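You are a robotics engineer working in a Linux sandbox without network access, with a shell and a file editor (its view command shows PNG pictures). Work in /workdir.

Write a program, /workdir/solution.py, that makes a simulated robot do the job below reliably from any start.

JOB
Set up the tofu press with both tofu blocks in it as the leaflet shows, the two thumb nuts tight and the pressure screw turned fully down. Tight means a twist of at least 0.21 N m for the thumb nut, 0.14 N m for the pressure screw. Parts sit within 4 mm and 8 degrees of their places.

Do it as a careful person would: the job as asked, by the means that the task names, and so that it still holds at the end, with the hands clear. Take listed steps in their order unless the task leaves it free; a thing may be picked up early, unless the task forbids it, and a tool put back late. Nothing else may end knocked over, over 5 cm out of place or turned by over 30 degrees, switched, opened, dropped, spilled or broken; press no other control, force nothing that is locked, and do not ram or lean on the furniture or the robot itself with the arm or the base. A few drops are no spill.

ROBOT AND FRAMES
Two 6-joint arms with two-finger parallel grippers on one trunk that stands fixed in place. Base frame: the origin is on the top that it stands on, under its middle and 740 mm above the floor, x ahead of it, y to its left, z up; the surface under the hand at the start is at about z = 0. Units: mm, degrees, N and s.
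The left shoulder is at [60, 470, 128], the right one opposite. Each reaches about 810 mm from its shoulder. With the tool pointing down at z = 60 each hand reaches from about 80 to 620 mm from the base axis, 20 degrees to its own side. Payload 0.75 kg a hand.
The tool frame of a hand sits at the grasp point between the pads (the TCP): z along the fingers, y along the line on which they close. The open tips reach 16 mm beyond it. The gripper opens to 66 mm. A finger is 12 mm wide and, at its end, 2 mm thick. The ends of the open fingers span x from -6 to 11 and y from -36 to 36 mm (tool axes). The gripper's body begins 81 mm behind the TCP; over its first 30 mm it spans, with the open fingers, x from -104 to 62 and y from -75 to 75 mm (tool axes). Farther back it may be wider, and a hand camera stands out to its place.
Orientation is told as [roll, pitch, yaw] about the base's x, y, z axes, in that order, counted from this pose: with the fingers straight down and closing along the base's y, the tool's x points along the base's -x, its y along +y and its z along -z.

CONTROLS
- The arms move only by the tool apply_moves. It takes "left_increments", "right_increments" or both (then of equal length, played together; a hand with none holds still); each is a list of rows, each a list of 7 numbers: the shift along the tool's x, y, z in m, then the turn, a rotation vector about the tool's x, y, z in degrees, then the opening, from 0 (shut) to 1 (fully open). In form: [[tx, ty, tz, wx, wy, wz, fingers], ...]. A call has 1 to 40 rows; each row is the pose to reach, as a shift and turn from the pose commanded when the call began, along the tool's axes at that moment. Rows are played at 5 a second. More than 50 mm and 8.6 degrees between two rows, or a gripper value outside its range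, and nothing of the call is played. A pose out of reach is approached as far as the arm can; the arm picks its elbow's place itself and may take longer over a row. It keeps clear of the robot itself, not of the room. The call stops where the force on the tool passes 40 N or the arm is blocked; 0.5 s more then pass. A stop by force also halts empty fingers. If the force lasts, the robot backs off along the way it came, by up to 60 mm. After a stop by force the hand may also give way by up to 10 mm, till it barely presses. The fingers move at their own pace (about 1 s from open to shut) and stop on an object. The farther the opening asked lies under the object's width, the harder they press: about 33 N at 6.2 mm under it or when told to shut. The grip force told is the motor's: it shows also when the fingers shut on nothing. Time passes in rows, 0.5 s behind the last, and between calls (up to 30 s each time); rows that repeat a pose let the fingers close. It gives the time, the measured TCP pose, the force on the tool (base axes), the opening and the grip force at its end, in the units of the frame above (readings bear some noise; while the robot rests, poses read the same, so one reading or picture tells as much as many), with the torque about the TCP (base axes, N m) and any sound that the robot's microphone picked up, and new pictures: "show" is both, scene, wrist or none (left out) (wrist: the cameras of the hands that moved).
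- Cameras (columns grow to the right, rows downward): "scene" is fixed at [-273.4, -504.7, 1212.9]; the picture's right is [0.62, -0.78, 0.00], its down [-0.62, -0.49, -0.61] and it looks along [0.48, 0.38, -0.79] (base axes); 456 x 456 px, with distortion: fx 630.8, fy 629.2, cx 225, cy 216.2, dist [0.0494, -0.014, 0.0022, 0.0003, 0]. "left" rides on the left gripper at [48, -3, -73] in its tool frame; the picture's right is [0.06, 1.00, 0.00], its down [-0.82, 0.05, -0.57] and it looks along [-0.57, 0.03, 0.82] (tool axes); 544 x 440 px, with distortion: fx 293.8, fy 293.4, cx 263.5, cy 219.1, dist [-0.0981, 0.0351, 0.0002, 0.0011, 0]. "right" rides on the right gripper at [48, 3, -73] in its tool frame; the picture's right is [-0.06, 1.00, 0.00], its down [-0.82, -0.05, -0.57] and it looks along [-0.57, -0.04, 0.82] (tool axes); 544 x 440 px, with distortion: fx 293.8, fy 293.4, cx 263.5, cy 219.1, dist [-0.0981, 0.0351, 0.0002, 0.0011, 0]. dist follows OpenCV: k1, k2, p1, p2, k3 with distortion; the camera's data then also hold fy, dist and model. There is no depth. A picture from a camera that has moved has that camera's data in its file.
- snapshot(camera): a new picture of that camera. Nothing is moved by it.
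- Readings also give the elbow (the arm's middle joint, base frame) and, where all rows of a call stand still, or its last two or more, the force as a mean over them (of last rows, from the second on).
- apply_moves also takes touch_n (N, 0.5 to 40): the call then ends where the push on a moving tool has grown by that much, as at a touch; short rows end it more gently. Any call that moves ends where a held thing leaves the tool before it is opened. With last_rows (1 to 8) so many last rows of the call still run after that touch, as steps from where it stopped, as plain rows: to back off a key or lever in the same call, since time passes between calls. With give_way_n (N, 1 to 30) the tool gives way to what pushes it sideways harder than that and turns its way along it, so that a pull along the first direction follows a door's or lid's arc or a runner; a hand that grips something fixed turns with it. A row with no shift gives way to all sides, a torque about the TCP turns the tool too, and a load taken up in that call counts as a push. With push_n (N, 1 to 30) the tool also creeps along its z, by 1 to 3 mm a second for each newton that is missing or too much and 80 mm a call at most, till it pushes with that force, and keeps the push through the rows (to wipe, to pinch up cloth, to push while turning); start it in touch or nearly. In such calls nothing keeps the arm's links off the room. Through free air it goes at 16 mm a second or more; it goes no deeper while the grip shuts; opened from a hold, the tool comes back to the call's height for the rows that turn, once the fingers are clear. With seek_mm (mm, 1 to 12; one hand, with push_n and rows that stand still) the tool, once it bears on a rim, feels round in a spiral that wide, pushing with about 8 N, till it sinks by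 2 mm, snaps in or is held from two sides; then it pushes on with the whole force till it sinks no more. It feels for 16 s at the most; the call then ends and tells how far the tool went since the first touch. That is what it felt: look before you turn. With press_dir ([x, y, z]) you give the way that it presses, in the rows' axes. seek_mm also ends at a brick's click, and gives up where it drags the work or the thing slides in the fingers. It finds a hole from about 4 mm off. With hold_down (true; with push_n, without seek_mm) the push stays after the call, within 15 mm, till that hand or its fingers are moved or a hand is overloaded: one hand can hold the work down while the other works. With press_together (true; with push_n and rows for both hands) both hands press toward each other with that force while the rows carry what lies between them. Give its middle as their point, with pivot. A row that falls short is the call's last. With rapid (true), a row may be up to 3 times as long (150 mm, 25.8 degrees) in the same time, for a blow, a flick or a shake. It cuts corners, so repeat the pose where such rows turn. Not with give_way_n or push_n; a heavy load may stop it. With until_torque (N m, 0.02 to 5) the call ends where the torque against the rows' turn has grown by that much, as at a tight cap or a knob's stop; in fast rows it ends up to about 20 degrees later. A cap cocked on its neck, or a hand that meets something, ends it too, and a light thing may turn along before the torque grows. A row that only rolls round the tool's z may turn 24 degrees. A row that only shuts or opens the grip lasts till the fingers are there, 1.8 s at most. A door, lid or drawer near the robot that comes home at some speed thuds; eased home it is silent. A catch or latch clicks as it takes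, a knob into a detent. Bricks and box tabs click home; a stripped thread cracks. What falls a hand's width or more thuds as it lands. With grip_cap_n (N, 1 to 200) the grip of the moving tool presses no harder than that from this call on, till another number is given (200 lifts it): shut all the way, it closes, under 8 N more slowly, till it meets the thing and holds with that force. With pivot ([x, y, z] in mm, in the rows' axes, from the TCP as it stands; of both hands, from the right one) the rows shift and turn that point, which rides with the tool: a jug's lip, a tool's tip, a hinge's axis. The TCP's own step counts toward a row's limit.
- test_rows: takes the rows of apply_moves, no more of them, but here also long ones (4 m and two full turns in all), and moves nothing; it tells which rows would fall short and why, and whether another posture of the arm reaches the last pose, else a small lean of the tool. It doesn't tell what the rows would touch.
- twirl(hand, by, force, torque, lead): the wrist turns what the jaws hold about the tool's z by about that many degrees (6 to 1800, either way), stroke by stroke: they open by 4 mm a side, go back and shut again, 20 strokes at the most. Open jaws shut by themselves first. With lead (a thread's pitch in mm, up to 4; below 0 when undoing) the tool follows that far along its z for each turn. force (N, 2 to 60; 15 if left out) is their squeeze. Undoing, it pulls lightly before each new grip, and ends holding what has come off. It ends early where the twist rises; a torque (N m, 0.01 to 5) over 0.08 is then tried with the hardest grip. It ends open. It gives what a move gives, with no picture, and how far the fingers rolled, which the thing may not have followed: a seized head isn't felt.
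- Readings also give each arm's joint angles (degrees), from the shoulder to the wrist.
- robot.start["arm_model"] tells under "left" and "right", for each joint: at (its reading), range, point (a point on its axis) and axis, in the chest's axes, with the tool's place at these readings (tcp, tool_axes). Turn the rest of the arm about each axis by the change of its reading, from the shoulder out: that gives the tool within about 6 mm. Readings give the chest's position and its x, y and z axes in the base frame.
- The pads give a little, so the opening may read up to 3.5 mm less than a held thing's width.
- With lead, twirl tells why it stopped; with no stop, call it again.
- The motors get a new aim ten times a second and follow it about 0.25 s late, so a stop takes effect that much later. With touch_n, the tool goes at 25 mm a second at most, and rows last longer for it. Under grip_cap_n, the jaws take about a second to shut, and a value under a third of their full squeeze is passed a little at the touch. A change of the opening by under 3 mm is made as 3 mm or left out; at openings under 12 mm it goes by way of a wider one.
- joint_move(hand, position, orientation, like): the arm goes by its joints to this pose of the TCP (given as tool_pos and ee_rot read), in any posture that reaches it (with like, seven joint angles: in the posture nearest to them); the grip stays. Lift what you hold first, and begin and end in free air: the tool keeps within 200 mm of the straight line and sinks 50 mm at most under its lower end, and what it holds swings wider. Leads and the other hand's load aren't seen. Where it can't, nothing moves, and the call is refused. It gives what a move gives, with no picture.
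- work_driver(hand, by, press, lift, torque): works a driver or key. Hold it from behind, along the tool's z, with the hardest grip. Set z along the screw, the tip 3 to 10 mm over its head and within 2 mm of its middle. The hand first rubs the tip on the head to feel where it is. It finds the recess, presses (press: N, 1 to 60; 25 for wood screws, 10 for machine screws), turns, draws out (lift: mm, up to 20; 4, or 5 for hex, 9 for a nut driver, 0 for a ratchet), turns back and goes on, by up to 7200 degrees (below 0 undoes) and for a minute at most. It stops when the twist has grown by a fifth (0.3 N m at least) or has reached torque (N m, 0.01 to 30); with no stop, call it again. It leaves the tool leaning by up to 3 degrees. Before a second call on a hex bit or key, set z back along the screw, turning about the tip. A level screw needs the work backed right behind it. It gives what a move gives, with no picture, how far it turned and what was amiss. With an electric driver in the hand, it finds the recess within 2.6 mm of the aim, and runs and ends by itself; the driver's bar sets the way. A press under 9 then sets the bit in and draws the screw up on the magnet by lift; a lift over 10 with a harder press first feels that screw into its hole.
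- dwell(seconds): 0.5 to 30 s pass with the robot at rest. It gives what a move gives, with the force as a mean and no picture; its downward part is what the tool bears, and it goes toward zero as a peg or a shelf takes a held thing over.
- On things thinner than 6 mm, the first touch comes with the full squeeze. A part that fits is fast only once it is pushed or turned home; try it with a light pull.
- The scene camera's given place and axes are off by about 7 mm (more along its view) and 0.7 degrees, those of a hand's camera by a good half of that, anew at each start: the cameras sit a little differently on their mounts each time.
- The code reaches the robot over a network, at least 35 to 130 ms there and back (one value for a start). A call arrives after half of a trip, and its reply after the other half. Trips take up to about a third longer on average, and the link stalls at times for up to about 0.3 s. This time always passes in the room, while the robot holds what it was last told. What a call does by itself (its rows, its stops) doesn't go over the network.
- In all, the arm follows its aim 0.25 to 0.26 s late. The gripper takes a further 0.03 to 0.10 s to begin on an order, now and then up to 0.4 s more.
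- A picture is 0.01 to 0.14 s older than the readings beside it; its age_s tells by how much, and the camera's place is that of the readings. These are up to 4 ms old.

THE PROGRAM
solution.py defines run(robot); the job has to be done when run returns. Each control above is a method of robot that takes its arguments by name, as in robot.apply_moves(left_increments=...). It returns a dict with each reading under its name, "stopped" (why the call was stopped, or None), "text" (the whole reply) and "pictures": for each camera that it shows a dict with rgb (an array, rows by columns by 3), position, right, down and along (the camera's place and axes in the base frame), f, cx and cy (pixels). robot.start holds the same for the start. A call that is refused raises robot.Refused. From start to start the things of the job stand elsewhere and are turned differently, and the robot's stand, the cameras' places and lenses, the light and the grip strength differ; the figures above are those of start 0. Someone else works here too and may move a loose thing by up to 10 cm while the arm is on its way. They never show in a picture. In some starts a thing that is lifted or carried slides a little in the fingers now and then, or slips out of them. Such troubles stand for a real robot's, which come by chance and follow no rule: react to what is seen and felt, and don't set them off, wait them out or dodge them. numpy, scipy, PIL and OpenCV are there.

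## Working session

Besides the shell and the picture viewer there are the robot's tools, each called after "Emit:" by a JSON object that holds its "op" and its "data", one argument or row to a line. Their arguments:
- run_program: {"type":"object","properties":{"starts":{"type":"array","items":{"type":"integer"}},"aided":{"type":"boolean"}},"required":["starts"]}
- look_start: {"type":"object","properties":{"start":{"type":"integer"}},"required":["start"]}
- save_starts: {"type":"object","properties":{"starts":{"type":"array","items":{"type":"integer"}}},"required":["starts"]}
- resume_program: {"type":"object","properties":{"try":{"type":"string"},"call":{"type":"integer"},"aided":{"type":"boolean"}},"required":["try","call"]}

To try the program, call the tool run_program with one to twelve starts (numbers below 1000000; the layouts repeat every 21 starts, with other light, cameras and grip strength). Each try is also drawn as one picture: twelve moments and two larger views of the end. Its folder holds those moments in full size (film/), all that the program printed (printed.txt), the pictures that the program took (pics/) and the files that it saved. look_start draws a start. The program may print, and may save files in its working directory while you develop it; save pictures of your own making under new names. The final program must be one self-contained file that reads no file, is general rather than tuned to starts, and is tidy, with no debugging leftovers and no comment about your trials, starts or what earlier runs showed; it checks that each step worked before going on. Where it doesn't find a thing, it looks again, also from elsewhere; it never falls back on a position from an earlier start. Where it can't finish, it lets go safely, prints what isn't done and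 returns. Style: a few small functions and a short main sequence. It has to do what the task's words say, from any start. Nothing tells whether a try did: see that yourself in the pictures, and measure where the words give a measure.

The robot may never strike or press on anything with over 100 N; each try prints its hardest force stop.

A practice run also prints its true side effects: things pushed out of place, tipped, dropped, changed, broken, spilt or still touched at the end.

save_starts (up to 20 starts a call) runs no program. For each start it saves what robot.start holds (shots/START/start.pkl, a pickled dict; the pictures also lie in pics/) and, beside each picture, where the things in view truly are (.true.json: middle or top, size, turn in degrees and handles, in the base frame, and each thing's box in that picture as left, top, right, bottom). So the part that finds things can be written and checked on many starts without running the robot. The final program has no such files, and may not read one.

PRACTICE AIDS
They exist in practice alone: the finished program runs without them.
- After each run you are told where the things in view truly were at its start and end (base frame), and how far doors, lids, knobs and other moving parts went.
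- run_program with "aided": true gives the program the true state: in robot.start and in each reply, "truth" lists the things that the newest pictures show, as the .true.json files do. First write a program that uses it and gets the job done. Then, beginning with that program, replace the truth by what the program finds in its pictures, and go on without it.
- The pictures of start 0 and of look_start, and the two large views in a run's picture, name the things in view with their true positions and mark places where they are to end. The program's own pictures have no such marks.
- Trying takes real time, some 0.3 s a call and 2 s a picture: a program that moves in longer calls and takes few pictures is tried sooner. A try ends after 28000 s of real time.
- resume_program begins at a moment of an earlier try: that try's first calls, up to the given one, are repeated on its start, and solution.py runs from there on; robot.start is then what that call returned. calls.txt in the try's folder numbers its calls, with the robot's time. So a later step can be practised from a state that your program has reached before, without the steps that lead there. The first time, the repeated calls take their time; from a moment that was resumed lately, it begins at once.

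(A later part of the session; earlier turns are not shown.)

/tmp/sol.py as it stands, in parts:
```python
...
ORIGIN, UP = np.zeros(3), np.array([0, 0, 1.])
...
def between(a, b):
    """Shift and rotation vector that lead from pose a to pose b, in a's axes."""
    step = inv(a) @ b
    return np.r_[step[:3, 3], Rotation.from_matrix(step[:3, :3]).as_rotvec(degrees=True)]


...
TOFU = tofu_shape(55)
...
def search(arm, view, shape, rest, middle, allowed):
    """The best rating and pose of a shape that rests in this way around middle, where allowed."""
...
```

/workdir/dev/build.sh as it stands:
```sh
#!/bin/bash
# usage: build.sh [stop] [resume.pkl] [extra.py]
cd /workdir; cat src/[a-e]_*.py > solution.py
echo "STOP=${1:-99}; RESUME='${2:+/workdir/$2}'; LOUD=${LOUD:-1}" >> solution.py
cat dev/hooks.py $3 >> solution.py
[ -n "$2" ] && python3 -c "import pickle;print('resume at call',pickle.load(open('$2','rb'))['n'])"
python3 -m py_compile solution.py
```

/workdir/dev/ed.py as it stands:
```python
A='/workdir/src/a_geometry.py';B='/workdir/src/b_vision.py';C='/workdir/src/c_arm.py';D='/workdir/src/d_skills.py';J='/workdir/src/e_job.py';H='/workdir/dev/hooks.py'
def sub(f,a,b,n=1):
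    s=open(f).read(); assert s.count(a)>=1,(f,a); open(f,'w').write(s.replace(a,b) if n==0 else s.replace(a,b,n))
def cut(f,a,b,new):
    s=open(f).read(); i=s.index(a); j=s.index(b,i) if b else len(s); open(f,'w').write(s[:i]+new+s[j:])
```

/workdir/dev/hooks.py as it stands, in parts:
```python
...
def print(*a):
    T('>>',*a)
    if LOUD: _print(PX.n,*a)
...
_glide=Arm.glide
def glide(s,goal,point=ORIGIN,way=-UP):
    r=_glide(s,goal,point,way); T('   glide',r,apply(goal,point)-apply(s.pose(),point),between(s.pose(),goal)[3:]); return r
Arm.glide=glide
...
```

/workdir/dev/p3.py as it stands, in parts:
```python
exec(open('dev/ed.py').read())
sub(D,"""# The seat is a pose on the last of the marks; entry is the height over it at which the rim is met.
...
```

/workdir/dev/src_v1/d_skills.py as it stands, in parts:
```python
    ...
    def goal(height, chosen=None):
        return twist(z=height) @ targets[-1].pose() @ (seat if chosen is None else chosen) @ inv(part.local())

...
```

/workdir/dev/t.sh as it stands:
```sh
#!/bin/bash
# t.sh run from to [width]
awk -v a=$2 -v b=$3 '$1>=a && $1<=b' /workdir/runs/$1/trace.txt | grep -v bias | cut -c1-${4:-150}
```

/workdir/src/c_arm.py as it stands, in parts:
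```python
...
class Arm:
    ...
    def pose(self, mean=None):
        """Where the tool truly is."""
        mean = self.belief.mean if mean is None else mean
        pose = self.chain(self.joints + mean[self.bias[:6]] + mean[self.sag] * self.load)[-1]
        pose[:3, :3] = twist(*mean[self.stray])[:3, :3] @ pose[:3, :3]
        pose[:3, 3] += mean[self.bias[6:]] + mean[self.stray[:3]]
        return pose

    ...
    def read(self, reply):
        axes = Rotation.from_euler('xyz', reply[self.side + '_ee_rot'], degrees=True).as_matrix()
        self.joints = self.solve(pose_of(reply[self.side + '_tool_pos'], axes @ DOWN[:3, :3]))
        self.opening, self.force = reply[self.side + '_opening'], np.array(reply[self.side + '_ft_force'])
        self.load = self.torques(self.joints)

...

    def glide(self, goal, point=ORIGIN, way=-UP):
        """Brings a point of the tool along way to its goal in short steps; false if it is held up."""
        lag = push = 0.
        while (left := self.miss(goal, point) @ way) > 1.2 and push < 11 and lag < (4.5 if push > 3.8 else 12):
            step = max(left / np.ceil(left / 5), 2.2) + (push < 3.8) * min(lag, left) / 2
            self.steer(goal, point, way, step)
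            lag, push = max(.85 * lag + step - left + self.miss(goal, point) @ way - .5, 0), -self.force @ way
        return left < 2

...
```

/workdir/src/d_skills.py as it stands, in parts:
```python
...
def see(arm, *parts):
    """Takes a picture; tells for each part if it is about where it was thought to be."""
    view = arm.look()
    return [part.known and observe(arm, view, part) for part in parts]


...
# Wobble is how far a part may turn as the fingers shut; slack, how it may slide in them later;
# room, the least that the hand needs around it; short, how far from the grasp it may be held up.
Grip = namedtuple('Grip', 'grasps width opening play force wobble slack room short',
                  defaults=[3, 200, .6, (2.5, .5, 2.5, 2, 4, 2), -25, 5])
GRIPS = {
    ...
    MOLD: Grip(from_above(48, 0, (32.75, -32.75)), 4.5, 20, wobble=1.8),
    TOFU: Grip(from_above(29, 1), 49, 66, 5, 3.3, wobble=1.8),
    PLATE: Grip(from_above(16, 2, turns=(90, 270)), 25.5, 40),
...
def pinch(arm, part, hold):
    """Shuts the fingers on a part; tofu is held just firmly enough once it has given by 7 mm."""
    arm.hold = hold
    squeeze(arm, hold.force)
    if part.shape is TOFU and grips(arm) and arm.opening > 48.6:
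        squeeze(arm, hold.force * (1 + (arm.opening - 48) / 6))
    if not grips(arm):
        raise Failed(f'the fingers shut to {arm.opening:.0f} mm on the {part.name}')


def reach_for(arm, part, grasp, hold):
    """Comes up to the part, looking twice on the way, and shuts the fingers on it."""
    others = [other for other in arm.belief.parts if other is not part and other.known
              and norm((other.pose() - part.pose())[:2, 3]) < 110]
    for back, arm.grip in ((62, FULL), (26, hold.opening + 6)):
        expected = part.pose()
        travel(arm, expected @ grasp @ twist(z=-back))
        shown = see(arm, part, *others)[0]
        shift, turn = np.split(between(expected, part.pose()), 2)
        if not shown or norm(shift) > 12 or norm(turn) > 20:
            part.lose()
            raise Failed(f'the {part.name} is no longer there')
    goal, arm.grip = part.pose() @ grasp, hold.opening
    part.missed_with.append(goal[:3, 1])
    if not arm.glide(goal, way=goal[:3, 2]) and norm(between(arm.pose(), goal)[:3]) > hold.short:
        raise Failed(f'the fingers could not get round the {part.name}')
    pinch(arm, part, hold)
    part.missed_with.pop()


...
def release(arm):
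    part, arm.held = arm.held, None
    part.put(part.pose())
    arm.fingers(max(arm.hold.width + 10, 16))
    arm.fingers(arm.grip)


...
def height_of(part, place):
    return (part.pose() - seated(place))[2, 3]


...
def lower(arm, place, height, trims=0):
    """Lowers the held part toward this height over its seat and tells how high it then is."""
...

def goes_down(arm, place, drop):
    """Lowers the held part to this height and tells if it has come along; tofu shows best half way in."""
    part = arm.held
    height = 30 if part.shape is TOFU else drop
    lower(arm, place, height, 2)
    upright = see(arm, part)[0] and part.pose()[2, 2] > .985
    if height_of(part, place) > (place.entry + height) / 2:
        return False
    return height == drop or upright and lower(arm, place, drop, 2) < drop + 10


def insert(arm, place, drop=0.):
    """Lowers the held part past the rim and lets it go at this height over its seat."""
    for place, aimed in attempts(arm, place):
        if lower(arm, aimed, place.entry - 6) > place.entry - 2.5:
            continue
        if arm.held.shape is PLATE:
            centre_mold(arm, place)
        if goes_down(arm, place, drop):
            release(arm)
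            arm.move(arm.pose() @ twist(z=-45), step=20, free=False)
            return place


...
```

```bash
cd /workdir; grep -n "== step [345]" runs/063_start133/trace.txt; a=$(grep "== step 3" runs/063_start133/trace.txt | cut -d' ' -f1); b=$(grep "== step 5" runs/063_start133/trace.txt | cut -d' ' -f1); dev/t.sh 063_start133 $a $b 140 | grep -v "obs base\|obs mold\|test"
```

```text
202:127 >> == step 3 first tofu block
272:171 >> == step 4 second tofu block
373:240 >> == step 5 pressing plate
127 >> off mold [ 0.2  1.7  0.4  0.2 -0.1 -0.3]
127 >> == step 3 first tofu block
129 apply l [442.6 228.7 114.1] F [-5.5  3.3 -0.8] M 0.09 op 65.7 0.1 
130    obs tofu block 0.7508261059433524 r0.75 s0.95/66 shift [-0.   0.2 -0.5 -0.  -0.  -0. ] at [436.5 234.2   4. ]
130    obs tofu block 0 r0.18 r0.18 r0.24 r0.52 s0.64/25 shift [ 0. -0.  0.  0.  0.  0.] at [427.3 323.    3.6]
131 apply l [439.8 231.6  77.9] F [ 0.  -0.6  1.6] M -0.07 op 65.7 0.0 
132    obs tofu block 0.7226473567641595 r0.72 s0.96/66 shift [-0.  0. -0.  0. -0. -0.] at [436.4 234.2   3.9]
132    obs tofu block 0 r0.18 r0.18 r0.27 r0.49 s0.58/24 shift [ 0.  0.  0. -0.  0. -0.] at [427.3 323.    3.6]
133 apply l [440.5 231.   72.4] F [0.3 0.3 2. ] M -0.09 op 65.7 0.1 
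134 apply l [439.8 231.6  67.2] F [-0.3 -0.6  2. ] M -0.05 op 65.7 0.1 
135 apply l [439.4 230.3  63. ] F [-1.1 -0.3  2.4] M 0.05 op 65.7 0.0 
136 apply l [440.5 230.7  58.8] F [ 0.4 -0.7  1.8] M 0.03 op 65.7 0.1 
137 apply l [440.2 231.2  54.6] F [-0.7 -0.4  2.1] M -0.07 op 65.7 0.1 
138 apply l [439.4 231.9  49.6] F [-0.1 -0.1  2.3] M -0.1 op 65.7 0.1 
138    glide True [ 0.4 -0.9  0.3] [ 0.1  0.2 -0. ]
139 apply l [438.3 231.8  47.7] F [ 0.5 -0.4  3.4] M 0.04 op 49.0 3.1 {'grip_cap_n': 3.3}
140 apply l [438.4 231.8  47.6] F [ 0.6 -0.6  3.8] M 0.07 op 48.8 3.3 
141 apply l [438.4 231.8  47.6] F [-0.6 -0.6  3.5] M 0.04 op 48.8 2.4 {'grip_cap_n': 3.7399999999999984}
142 apply l [438.4 231.8  47.5] F [-0.8 -1.   3. ] M 0.05 op 48.6 2.3 
143 apply l [438.8 230.8  86.1] F [-0.6 -0.7 -3.7] M 0.03 op 48.6 2.4 
144    obs tofu block 0.5725062787704659 r0.57 s0.72/50 r0.77 s0.97/51 shift [ 0.7 -0.1 -0.2  0.  -0.3  0.2] at [434.4 233.8  42.6]
146 apply l [216.2 -15.7 171.3] F [ 0.2  1.9 -1.5] M -0.08 op 48.6 2.5 
147    obs tofu block 0.5178793484083039 r0.52 s0.60/50 r0.81 s1.00/51 shift [-0.1  0.  -0.   0.1  0.2 -0. ] at [214.4 -12.  126.5]
148 apply l [214.6 -16.6 154.8] F [ 0.6 -0.7  0.7] M 0.07 op 48.6 2.7 
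149 apply l [215.9 -17.  152.4] F [ 1.3 -2.9  0.8] M -0.09 op 48.6 2.1 
150 apply l [215.9 -16.8 143.9] F [-0.1 -1.6  1.5] M 0.07 op 48.6 2.2 
151 apply l [216.1 -17.3 143.2] F [-0.4 -0.7  0.8] M 0.1 op 48.6 1.8 
152 apply l [215.9 -16.4 136.4] F [ 0.5 -2.2  0.5] M 0.13 op 48.6 2.3 
152    glide True [ 0.3 -0.7  2.2] [-0.2  0.4  0. ]
152 >> lowered tofu block 60 [-0.3  0.7 57.8] [-0.2 -0.4 -0. ]
153    obs tofu block 0.6894876866880002 r0.69 s0.90/51 shift [-0.  -0.  -0.  -0.   0.1 -0. ] at [213.6 -12.4  91.2]
154 apply l [216.3 -17.4 134.1] F [-0.8 -1.1  1.1] M 0.06 op 48.6 1.9 
155 apply l [216.3 -17.2 129.8] F [-0.2  0.2  0.7] M 0.03 op 48.6 3.0 
156 apply l [216.4 -16.2 124.3] F [-1.5  2.8 -1.6] M 0.04 op 48.6 2.0 
156    glide True [-0.1 -1.   2.8] [ 0.3  0.5 -0. ]
156 >> lowered tofu block 48 [ 0.1  1.  45.2] [ 0.3 -0.5  0. ]
157 apply l [216.1 -17.  120.9] F [ 0.  -2.5  0.8] M -0.03 op 48.6 2.1 
158 apply l [216.7 -17.9 118.4] F [ 0.  -0.8  1.6] M 0.05 op 48.6 2.6 
159 apply l [216.5 -16.8 111.7] F [ 0.2 -2.2  0.5] M 0.09 op 48.6 2.5 
160 apply l [216.4 -16.8 109.3] F [ 0.  -2.2  0.3] M 0.08 op 48.6 2.2 
160    glide True [-0.  -0.  -0.1] [-0.1  0.5 -0. ]
160 >> lowered tofu block 30 [ 0.1  0.  30.1] [-0.1 -0.5  0. ]
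161    obs tofu block 0.6974345641735287 r0.70 s0.90/34 r0.68 s0.96/34 shift [-0. -0. -0. -0.  0.  0.] at [213.9 -12.7  64.4]
162 apply l [216.4 -16.  105.2] F [-0.2 -1.4  1.4] M 0.07 op 48.6 2.1 
163 apply l [216.6 -16.7 103. ] F [ 0.1 -0.2  1. ] M -0.05 op 48.6 2.8 
164 apply l [216.5 -16.4  96.9] F [0.3 0.  0.4] M -0.07 op 48.6 2.8 
165 apply l [216.7 -17.2  93.4] F [-0.5 -1.2  0.1] M -0.03 op 48.6 2.1 
166 apply l [216.7 -16.6  89.3] F [ 0.  -1.   1.1] M -0.05 op 48.6 2.6 
166    glide True [-0.3 -0.1 -0.1] [-0.2  0.6  0.1]
166 >> lowered tofu block 10 [ 0.4  0.1 10.1] [-0.2 -0.6 -0.1]
167 apply l [216.5 -15.8  87.4] F [-2.3  4.9  0.3] M 0.06 op 58.7 0.1 
168 apply l [216.6 -15.8  87.3] F [-1.7  3.9 -0.6] M 0.04 op 58.7 0.1 
169 apply l [216.8 -15.7 129.6] F [ 0.1 -0.5 -3.4] M -0.02 op 58.7 0.0 
170 apply l [217.  -16.1 131.4] F [ 0.2  0.  -1.7] M 0.0 op 65.7 0.0 
171    obs tofu block 0.7108382048973683 r0.71 s0.89/37 r0.68 s0.86/41 shift [-0.3 -0.2 -0.4 -0.  -0.  -0.3] at [214.  -12.5  33.8]
171 >> off tofu block [-0.3 -0.2 -0.4 -0.  -0.  -0.3]
171 >> == step 4 second tofu block
173 apply l [430.  321.8 112.5] F [-4.8  1.  -0.2] M 0.04 op 65.7 0.2 
174    obs tofu block 0.736856791161615 r0.74 s0.92/66 shift [ 0.   0.1 -0.2 -0.  -0.   0. ] at [427.2 323.1   3.4]
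175 apply l [432.4 321.4  76.6] F [ 1.1 -0.4  2.7] M 0.08 op 65.7 0.0 
176    obs tofu block 0.7009524316956589 r0.70 s0.97/66 shift [-0.1  0.  -0.1  0.   0.  -0. ] at [427.1 323.1   3.3]
177 apply l [430.  320.1  72. ] F [-0.4 -1.   2.4] M 0.02 op 65.7 0.0 
178 apply l [430.  321.3  67. ] F [ 0.1 -0.1  1.8] M -0.06 op 65.7 0.0 
179 apply l [429.7 319.7  63.2] F [ 0.1 -0.6  2.6] M 0.07 op 65.7 0.2 
180 apply l [430.6 320.5  58.9] F [0.5 0.7 5.7] M -0.05 op 65.7 0.1 
181 apply l [430.6 320.7  53.8] F [ 2.7 -0.1  7.9] M -0.04 op 65.7 0.1 
182 apply l [430.5 320.   51.9] F [-2.2  2.   8.3] M 0.05 op 65.4 0.1 
183 apply l [430.7 320.3  51.5] F [-0.2  0.8  9.9] M -0.13 op 65.7 0.6 
184 apply l [430.5 320.4  49.5] F [ 0.8  0.6 12.2] M -0.13 op 65.7 0.1 
184    glide True [-0.4  0.  -0.2] [0.1 0.5 0.2]
185 apply l [428.  322.3  42.2] F [-1.2 -0.1  1.1] M -0.05 op 0.0 13.9 {'grip_cap_n': 3.3}
186 apply l [427.8 322.3  42. ] F [-2.2  1.   1.4] M -0.05 op 0.0 15.1 
186 >> second tofu block: the fingers shut to 0 mm on the tofu block
187 apply l [427.3 322.4  41.4] F [-3.   1.7  1.2] M -0.03 op 12.0 0.1 
188 apply l [428.8 320.9  91.6] F [ 0.2  0.  -3.3] M 0.03 op 12.0 0.0 
189 apply r [ 258.1 -425.6  261.2] F [ 0.4  0.3 -0.7] M -0.02 op 65.9 0.0 
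190 apply l [216.   41.8 227.5] F [-1.7  6.6 -3.2] M -0.08 op 65.5 0.0 
193 apply l [387.7 337.4 258.6] F [-5.   1.9 -2. ] M 0.12 op 65.5 0.1 
194    search TOFU 0.82 [371.5 331.5   3.7]
194    obs tofu block 0.82437374475458 r0.82 s0.88/66 r0.82 s0.94/66 shift [-0.6 -1.1 -4.1 -0.2  0.  -0. ] at [372.6 330.8  -0.4]
196 apply l [375.7 328.3 105.9] F [ 1.  -0.2  3.2] M 0.06 op 65.5 0.0 
197    obs tofu block 0.721428701628455 r0.72 s0.98/66 shift [-0.5  1.1 -0.3 -0.   0.1 -0.2] at [371.4 330.4  -0.7]
198 apply l [375.8 327.7  70.6] F [0.  0.3 2.5] M 0.05 op 65.5 0.0 
199    obs tofu block 0.6885938017431156 r0.69 s1.00/66 shift [-0.2 -0.1  0.1  0.   0.1 -0.1] at [371.5 330.3  -0.7]
200 apply l [374.4 328.3  65.6] F [-0.4 -0.7  2.9] M 0.07 op 65.5 0.0 
201 apply l [372.9 326.7  62.2] F [0.1 0.1 2.1] M 0.03 op 65.5 0.1 
202 apply l [373.8 327.7  57. ] F [0.2 0.9 1.9] M -0.06 op 65.5 0.0 
203 apply l [374.  327.4  53.8] F [ 0.4 -0.7  2.2] M -0.02 op 65.5 0.1 
204 apply l [373.2 327.9  49.5] F [-0.1 -0.2  1.5] M -0.03 op 65.5 0.1 
205 apply l [374.3 326.8  44. ] F [-0.1 -1.   2.1] M -0.03 op 65.5 0.2 
205    glide True [-0.3  0.5  0.7] [0.2 0.7 0.1]
206 apply l [374.  326.7  43.4] F [ 0.3 -0.5  2.2] M 0.03 op 50.0 2.1 {'grip_cap_n': 3.3}
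207 apply l [374.  326.7  43.3] F [-0.1  0.2  1.1] M 0.01 op 49.8 2.4 
208 apply l [374.  326.5  43.3] F [0.8 0.1 2.6] M 0.0 op 46.4 4.7 {'grip_cap_n': 4.289999999999998}
209 apply l [373.9 326.5  43.3] F [ 0.  -0.4  3.8] M 0.0 op 46.4 4.7 
210 apply l [373.3 326.1  82.1] F [ 0.4  0.4 -5.2] M -0.04 op 46.2 4.9 
211    obs tofu block 0.639450110606977 r0.64 s0.85/52 r0.63 s0.80/52 shift [-0.8  0.8 -0.1  1.4  2.1 -0.2] at [369.7 329.1  38.1]
213 apply l [262.1 -20.5 173.3] F [-4.   9.  -3.5] M 0.09 op 46.2 4.8 
214    obs tofu block 0.5525297151830931 r0.55 s0.61/53 r0.78 s0.81/52 r0.54 s0.71/53 r0.78 s0.78/53 shift [-0.1 -0.   0.1 -0.1  0.4  0. ] a
215 apply l [262.8 -18.2 151.7] F [  4.3 -11.5   0.7] M 0.02 op 46.2 5.1 
216 apply l [263.1 -17.6 147.5] F [ 1.8 -2.3 -1. ] M -0.03 op 46.2 4.4 
217 apply l [262.2 -19.  145.3] F [ 3.1 -6.2  1.2] M -0.08 op 46.2 4.3 
218 apply l [262.3 -18.6 143.3] F [ 1.4 -4.   0.8] M 0.09 op 46.2 4.2 
219 apply l [262.7 -17.1 137. ] F [ 1.8 -4.9  0.2] M -0.05 op 46.2 5.1 
219    glide True [-0.4 -1.3  2.4] [-0.5  0.3  0.3]
219 >> lowered tofu block 60 [ 0.4  1.3 57.6] [-0.5 -0.3 -0.3]
220    obs tofu block 0.6662609556708601 r0.67 s0.81/52 r0.69 s0.80/52 shift [-0.1  0.   0.   0.1  0.2 -0. ] at [263.4 -12.9  91.4]
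221 apply l [263.  -17.2 130.3] F [-2.5  5.4 -1.9] M 0.04 op 46.2 3.9 
222 apply l [262.3 -20.2 129.7] F [ 0.8 -1.8  0.8] M -0.06 op 46.2 4.9 
223 apply l [263.  -18.5 127.7] F [ 2.  -1.5  1.2] M -0.01 op 46.2 4.2 
223    glide True [-0.6  0.4  0. ] [-0.1  0.3 -0.1]
223 >> lowered tofu block 48 [ 0.6 -0.3 48. ] [-0.1 -0.3  0.1]
224 apply l [262.7 -17.2 120.7] F [-1.2  2.4 -0.7] M -0.03 op 46.2 4.4 
225 apply l [261.9 -19.2 120.6] F [-0.8  0.2  0.8] M 0.03 op 46.2 4.7 
226 apply l [262.8 -17.6 113.9] F [ 0.3 -1.1  1.5] M -0.05 op 46.2 4.2 
227 apply l [263.  -17.8 110.9] F [ 1.  -0.4  0.7] M -0.09 op 46.2 4.4 
227    glide True [-0.6 -0.3 -1.2] [-0.1  0.2  0. ]
227 >> lowered tofu block 30 [ 0.6  0.3 31.2] [-0.1 -0.2 -0. ]
228    obs tofu block 0.553075940849026 r0.49 s0.55/41 r0.74 s0.74/41 r0.55 s0.67/47 r0.75 s0.94/39 shift [ 1.9 -0.7  1.1 -1.2 -3.1  0.2] at
229 apply l [263.3 -18.2 106. ] F [-4.1  8.5 -2.4] M 0.09 op 46.2 4.4 
230 apply l [263.4 -18.6 102.3] F [ 0.2 -0.7  1.3] M -0.07 op 46.2 3.9 
231 apply l [262.9 -18.   98.6] F [-1.8  2.2  0.6] M 0.01 op 46.2 4.4 
232 apply l [263.3 -19.   94.5] F [-0.5 -0.1  1.8] M 0.04 op 46.2 4.1 
233 apply l [263.4 -18.2  90.3] F [ 1.  -2.4  1.8] M 0.01 op 46.2 4.4 
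234 apply l [264.1 -18.3  88.7] F [ 0.  -0.7  1.7] M 0.03 op 46.4 3.8 
234    glide True [-1.   0.1  0.2] [0.1 0.4 0.2]
235 apply l [263.3 -17.9  88.6] F [-0.1  0.1 -0.9] M 0.09 op 46.2 5.0 
235 >> lowered tofu block 10 [0.1 0.4 9.7] [ 0.  -0.6  0. ]
236 apply l [263.4 -18.4  88.6] F [ 0.5 -3.8  1.2] M 0.04 op 59.3 0.0 
237 apply l [263.3 -18.4  88.5] F [ 1.6 -3.2  0.7] M 0.05 op 59.3 0.0 
238 apply l [262.9 -16.7 129.9] F [-0.4 -1.1 -4. ] M -0.03 op 59.3 0.1 
239 apply l [263.1 -16.8 130.5] F [ 1.7 -4.1 -1.9] M -0.05 op 65.9 0.0 
240    obs tofu block 0.7306505679495011 r0.73 s0.71/35 r0.83 s0.79/35 r0.73 s0.86/37 shift [ 0.8  3.2 -1.1 -0.1  0.  -0. ] at [264.4 -10.8 
240 >> off tofu block [ 0.8  3.2 -1.1 -0.1  0.  -0. ]
240 >> == step 5 pressing plate
```

```bash
cd /workdir; python3 - <<'E'
import re,glob,numpy as np
for f in sorted(glob.glob('runs/063*/trace.txt')):
    L=open(f).read().split('\n')
    for i,l in enumerate(L):
        if "'grip_cap_n': 3.3}" in l:
            out=[]
            for k in L[i:i+5]:
                m=re.search(r'op ([\d.]+) ([\d.]+)',k); c=re.search(r"'grip_cap_n': ([\d.]+)",k)
                if m: out.append('%s%s/%s'%('[%.1f] '%float(c.group(1)) if c else '',m.group(1),m.group(2)))
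            print(f[5:17],'  '.join(out))
# push during tofu descents
P=[]
for f in sorted(glob.glob('runs/0[4-6]*/trace.txt')):
    L=open(f).read().split('\n')
    for i,l in enumerate(L):
        if "'grip_cap_n': 3.3}" in l:
            m=re.search(r'op ([\d.]+)',L[i+1])
            z=[];j=i-1
            while ' obs ' not in L[j] and 'bias' not in L[j]:
                k=re.search(r'F \[([^\]]*)\]',L[j])
                if k: z.append(float(k.group(1).split()[2]))
                j-=1
            if m and z: P.append((max(z),float(m.group(1)),f[5:17],l.split()[0],z[::-1]))
P.sort(reverse=True); print(len(P))
for p in P[:25]: print(p)
E
```

```text
063_start127 [3.3] 48.4/5.3  47.8/3.6  47.8/3.0
063_start127 [3.3] 49.4/2.0  49.3/2.3  [4.0] 47.4/3.2  47.5/3.5  47.4/3.2
063_start133 [3.3] 49.0/3.1  48.8/3.3  [3.7] 48.8/2.4  48.6/2.3  48.6/2.4
063_start133 [3.3] 0.0/13.9  0.0/15.1  12.0/0.1  12.0/0.0
063_start133 [3.3] 50.0/2.1  49.8/2.4  [4.3] 46.4/4.7  46.4/4.7  46.2/4.9
063_start137 [3.3] 52.0/5.8  48.2/2.6  48.2/2.7
063_start137 [3.3] 49.2/0.7  49.2/1.5  [4.0] 48.4/2.5  48.4/2.6  48.4/2.4
063_start137 [3.3] 51.8/3.6  48.2/7.4  48.0/3.4
063_start149 [3.3] 49.3/2.4  49.3/2.1  [4.0] 47.2/3.9  47.2/4.0  47.2/3.0
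063_start149 [3.3] 50.0/2.7  50.0/2.0  [4.4] 49.0/2.5  48.3/3.1  48.3/2.6
063_start153 [3.3] 51.1/6.1  48.6/2.4  48.6/2.4
063_start153 [3.3] 50.0/2.7  49.7/2.7  [4.2] 46.4/4.4  46.4/4.6  46.4/3.9
063_start192 [3.3] 50.3/2.7  49.5/3.2  [4.1] 49.1/3.3  49.1/2.7  49.1/2.5
063_start192 [3.3] 50.3/2.5  48.4/2.8  48.0/2.5
063_start199 [3.3] 49.0/3.9  48.8/2.9  [3.7] 48.8/2.5  48.8/2.6  48.8/3.3
063_start199 [3.3] 49.7/2.0  46.5/4.4  46.5/4.0
063_start202 [3.3] 50.8/4.4  48.7/2.0  [3.7] 48.7/2.3  48.7/2.7  48.7/2.7
063_start202 [3.3] 49.9/3.7  49.3/1.5  [4.0] 46.5/4.5  46.5/4.8  46.2/4.0
063_start233 [3.3] 49.6/2.0  44.5/8.5  44.4/4.6
063_start233 [3.3] 51.2/4.6  49.0/2.6  [3.9] 49.0/2.7  49.0/2.6  45.6/5.0
063_start237 [3.3] 49.6/2.1  46.1/4.4  46.4/4.4
063_start237 [3.3] 48.7/2.6  48.7/2.3  [3.7] 48.7/1.9  48.7/2.9  48.7/2.7
063_start242 [3.3] 49.9/3.6  49.5/1.2  [4.1] 46.4/3.9  46.4/4.5  46.4/4.1
063_start242 [3.3] 49.9/6.6  48.4/2.4  48.4/2.9
063_start244 [3.3] 50.8/8.1  48.8/2.9  [3.7] 48.8/2.9  48.8/2.9  48.8/2.2
063_start244 [3.3] 50.0/2.4  49.8/2.4  [4.3] 46.5/4.6  46.5/3.9  46.5/4.5
239
(12.2, 0.0, '063_start133', '185', [2.4, 1.8, 2.6, 5.7, 7.9, 8.3, 9.9, 12.2])
(10.7, 47.3, '043_start10/', '183', [2.3, 1.5, 2.1, 2.3, 4.3, 6.4, 9.2, 10.7])
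(8.2, 62.9, '043_start0/t', '260', [2.2, 1.0, 1.4, 3.4, 4.4, 5.0, 7.0, 8.2])
(8.1, 63.5, '043_start5/t', '222', [0.0, 0.7, 8.1, 1.7, 1.8, 1.7, 1.5, 3.1])
(8.1, 63.5, '043_start0/t', '242', [0.1, 2.9, 3.2, 2.5, 2.7, 4.0, 4.8, 8.1])
(8.0, 62.1, '043_start0/t', '279', [2.1, 1.8, 2.1, 3.3, 2.6, 2.7, 7.0, 7.2, 8.0])
(4.4, 63.2, '043_start5/t', '271', [-2.4, 2.0, -0.5, 1.2, 1.3, 3.0, 4.4, 4.2])
(3.9, 48.4, '051_start137', '158', [3.9, 1.9, 2.7, 2.4, 2.1, 2.8])
(3.9, 46.1, '062_start227', '182', [2.1, 1.9, 2.7, 2.0, 2.9, 3.9])
(3.7, 48.8, '054_start183', '180', [2.0, 3.7, 2.5, 1.9, 2.0, 3.5])
(3.7, 48.7, '046_start42/', '192', [2.2, 1.9, 2.6, 3.7, 2.0, 2.2])
(3.7, 48.3, '062_start246', '136', [1.2, 1.4, 2.1, 2.2, 3.7, 2.4])
(3.6, 65.5, '043_start0/t', '223', [2.4, 1.6, 2.0, 1.0, 3.6, 2.2, 2.2])
(3.5, 49.3, '045_start74/', '134', [2.9, 2.3, 2.2, 2.1, 2.4, 3.5])
(3.5, 48.7, '046_start103', '206', [2.2, 1.6, 1.2, 3.1, 1.4, 3.5])
(3.5, 46.3, '043_start1/t', '189', [2.4, 2.0, 2.6, 3.5, 2.0, 1.8])
(3.5, 45.7, '046_start103', '163', [1.4, 3.5, 2.0, 1.8, 2.0, 2.4])
(3.4, 49.6, '051_start137', '226', [3.4, 1.5, 1.9, 2.4, 1.7, 2.4])
(3.3, 50.0, '043_start7/t', '144', [1.7, 1.7, 3.3, 1.9, 2.3, 1.8])
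(3.3, 49.6, '045_start30/', '222', [1.8, 2.2, 2.5, 3.3, 1.8, 2.7, 2.3])
(3.3, 49.5, '063_start242', '138', [2.2, 1.9, 0.7, 3.3, 2.0, 2.1])
(3.3, 49.0, '054_start199', '131', [2.1, 3.3, 1.8, 2.0, 2.6, 2.5])
(3.3, 48.8, '048_start119', '134', [2.1, 2.0, 2.4, 1.6, 2.6, 3.3])
(3.3, 48.6, '048_start108', '189', [1.8, 0.6, 2.5, 2.7, 2.7, 3.3])
(3.3, 48.5, '043_start13/', '139', [1.6, 1.6, 1.8, 1.6, 1.8, 3.3])
```

```bash
cd /workdir; python3 - <<'E'
exec(open('dev/ed.py').read())
s=open(D).read()
a=s.index('def goes_down'); b=s.index('def insert(')
s=s[:a]+s[b:]
open(D,'w').write(s)
sub(D,'''        if goes_down(arm, place, drop):
            release(arm)
''','''        lower(arm, place, drop, 2)
        if arm.held.shape is not TOFU:  # down in the mold, its edges can't be told from the other block's
            see(arm, arm.held)
        if height_of(arm.held, place) < (place.entry + drop) / 2:
            release(arm)
''')
sub(D,'''    """Shuts the fingers on a part; tofu is held just firmly enough once it has given by 7 mm."""''','''    """Shuts the fingers on a part; tofu is held firmly enough once it has given by 6 mm."""''')
sub(D,"arm.opening > 48.6:","arm.opening > 49.1:")
sub(C,'''    def glide(self, goal, point=ORIGIN, way=-UP):''','''    def glide(self, goal, point=ORIGIN, way=-UP, hardest=11.):''')
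sub(C,"and push < 11 and lag","and push < hardest and lag")
sub(D,'''    if not arm.glide(goal, way=goal[:3, 2]) and norm(between(arm.pose(), goal)[:3]) > hold.short:
''','''    arrived = arm.glide(goal, way=goal[:3, 2], hardest=hold.push)
    if not arrived and norm(between(arm.pose(), goal)[:3]) > hold.short:
''')
sub(D,'''# room, the least that the hand needs around it; short, how far from the grasp it may be held up.
Grip = namedtuple('Grip', 'grasps width opening play force wobble slack room short',
                  defaults=[3, 200, .6, (2.5, .5, 2.5, 2, 4, 2), -25, 5])''','''# room, the least that the hand needs around it; short, how far from the grasp it may be held up;
# push, how hard the fingers may come down on it.
Grip = namedtuple('Grip', 'grasps width opening play force wobble slack room short push',
                  defaults=[3, 200, .6, (2.5, .5, 2.5, 2, 4, 2), -25, 5, 11])''')
sub(D,"49, 66, 5, 3.3, wobble=1.8),","49, 66, 5, 3.3, wobble=1.8, push=4.4),")
sub(H,'''def glide(s,goal,point=ORIGIN,way=-UP):
    r=_glide(s,goal,point,way);''','''def glide(s,goal,point=ORIGIN,way=-UP,**k):
    r=_glide(s,goal,point,way,**k);''')
E
LOUD=0 dev/build.sh; cp -r src dev/src_v9
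```

```text
(no output)
```

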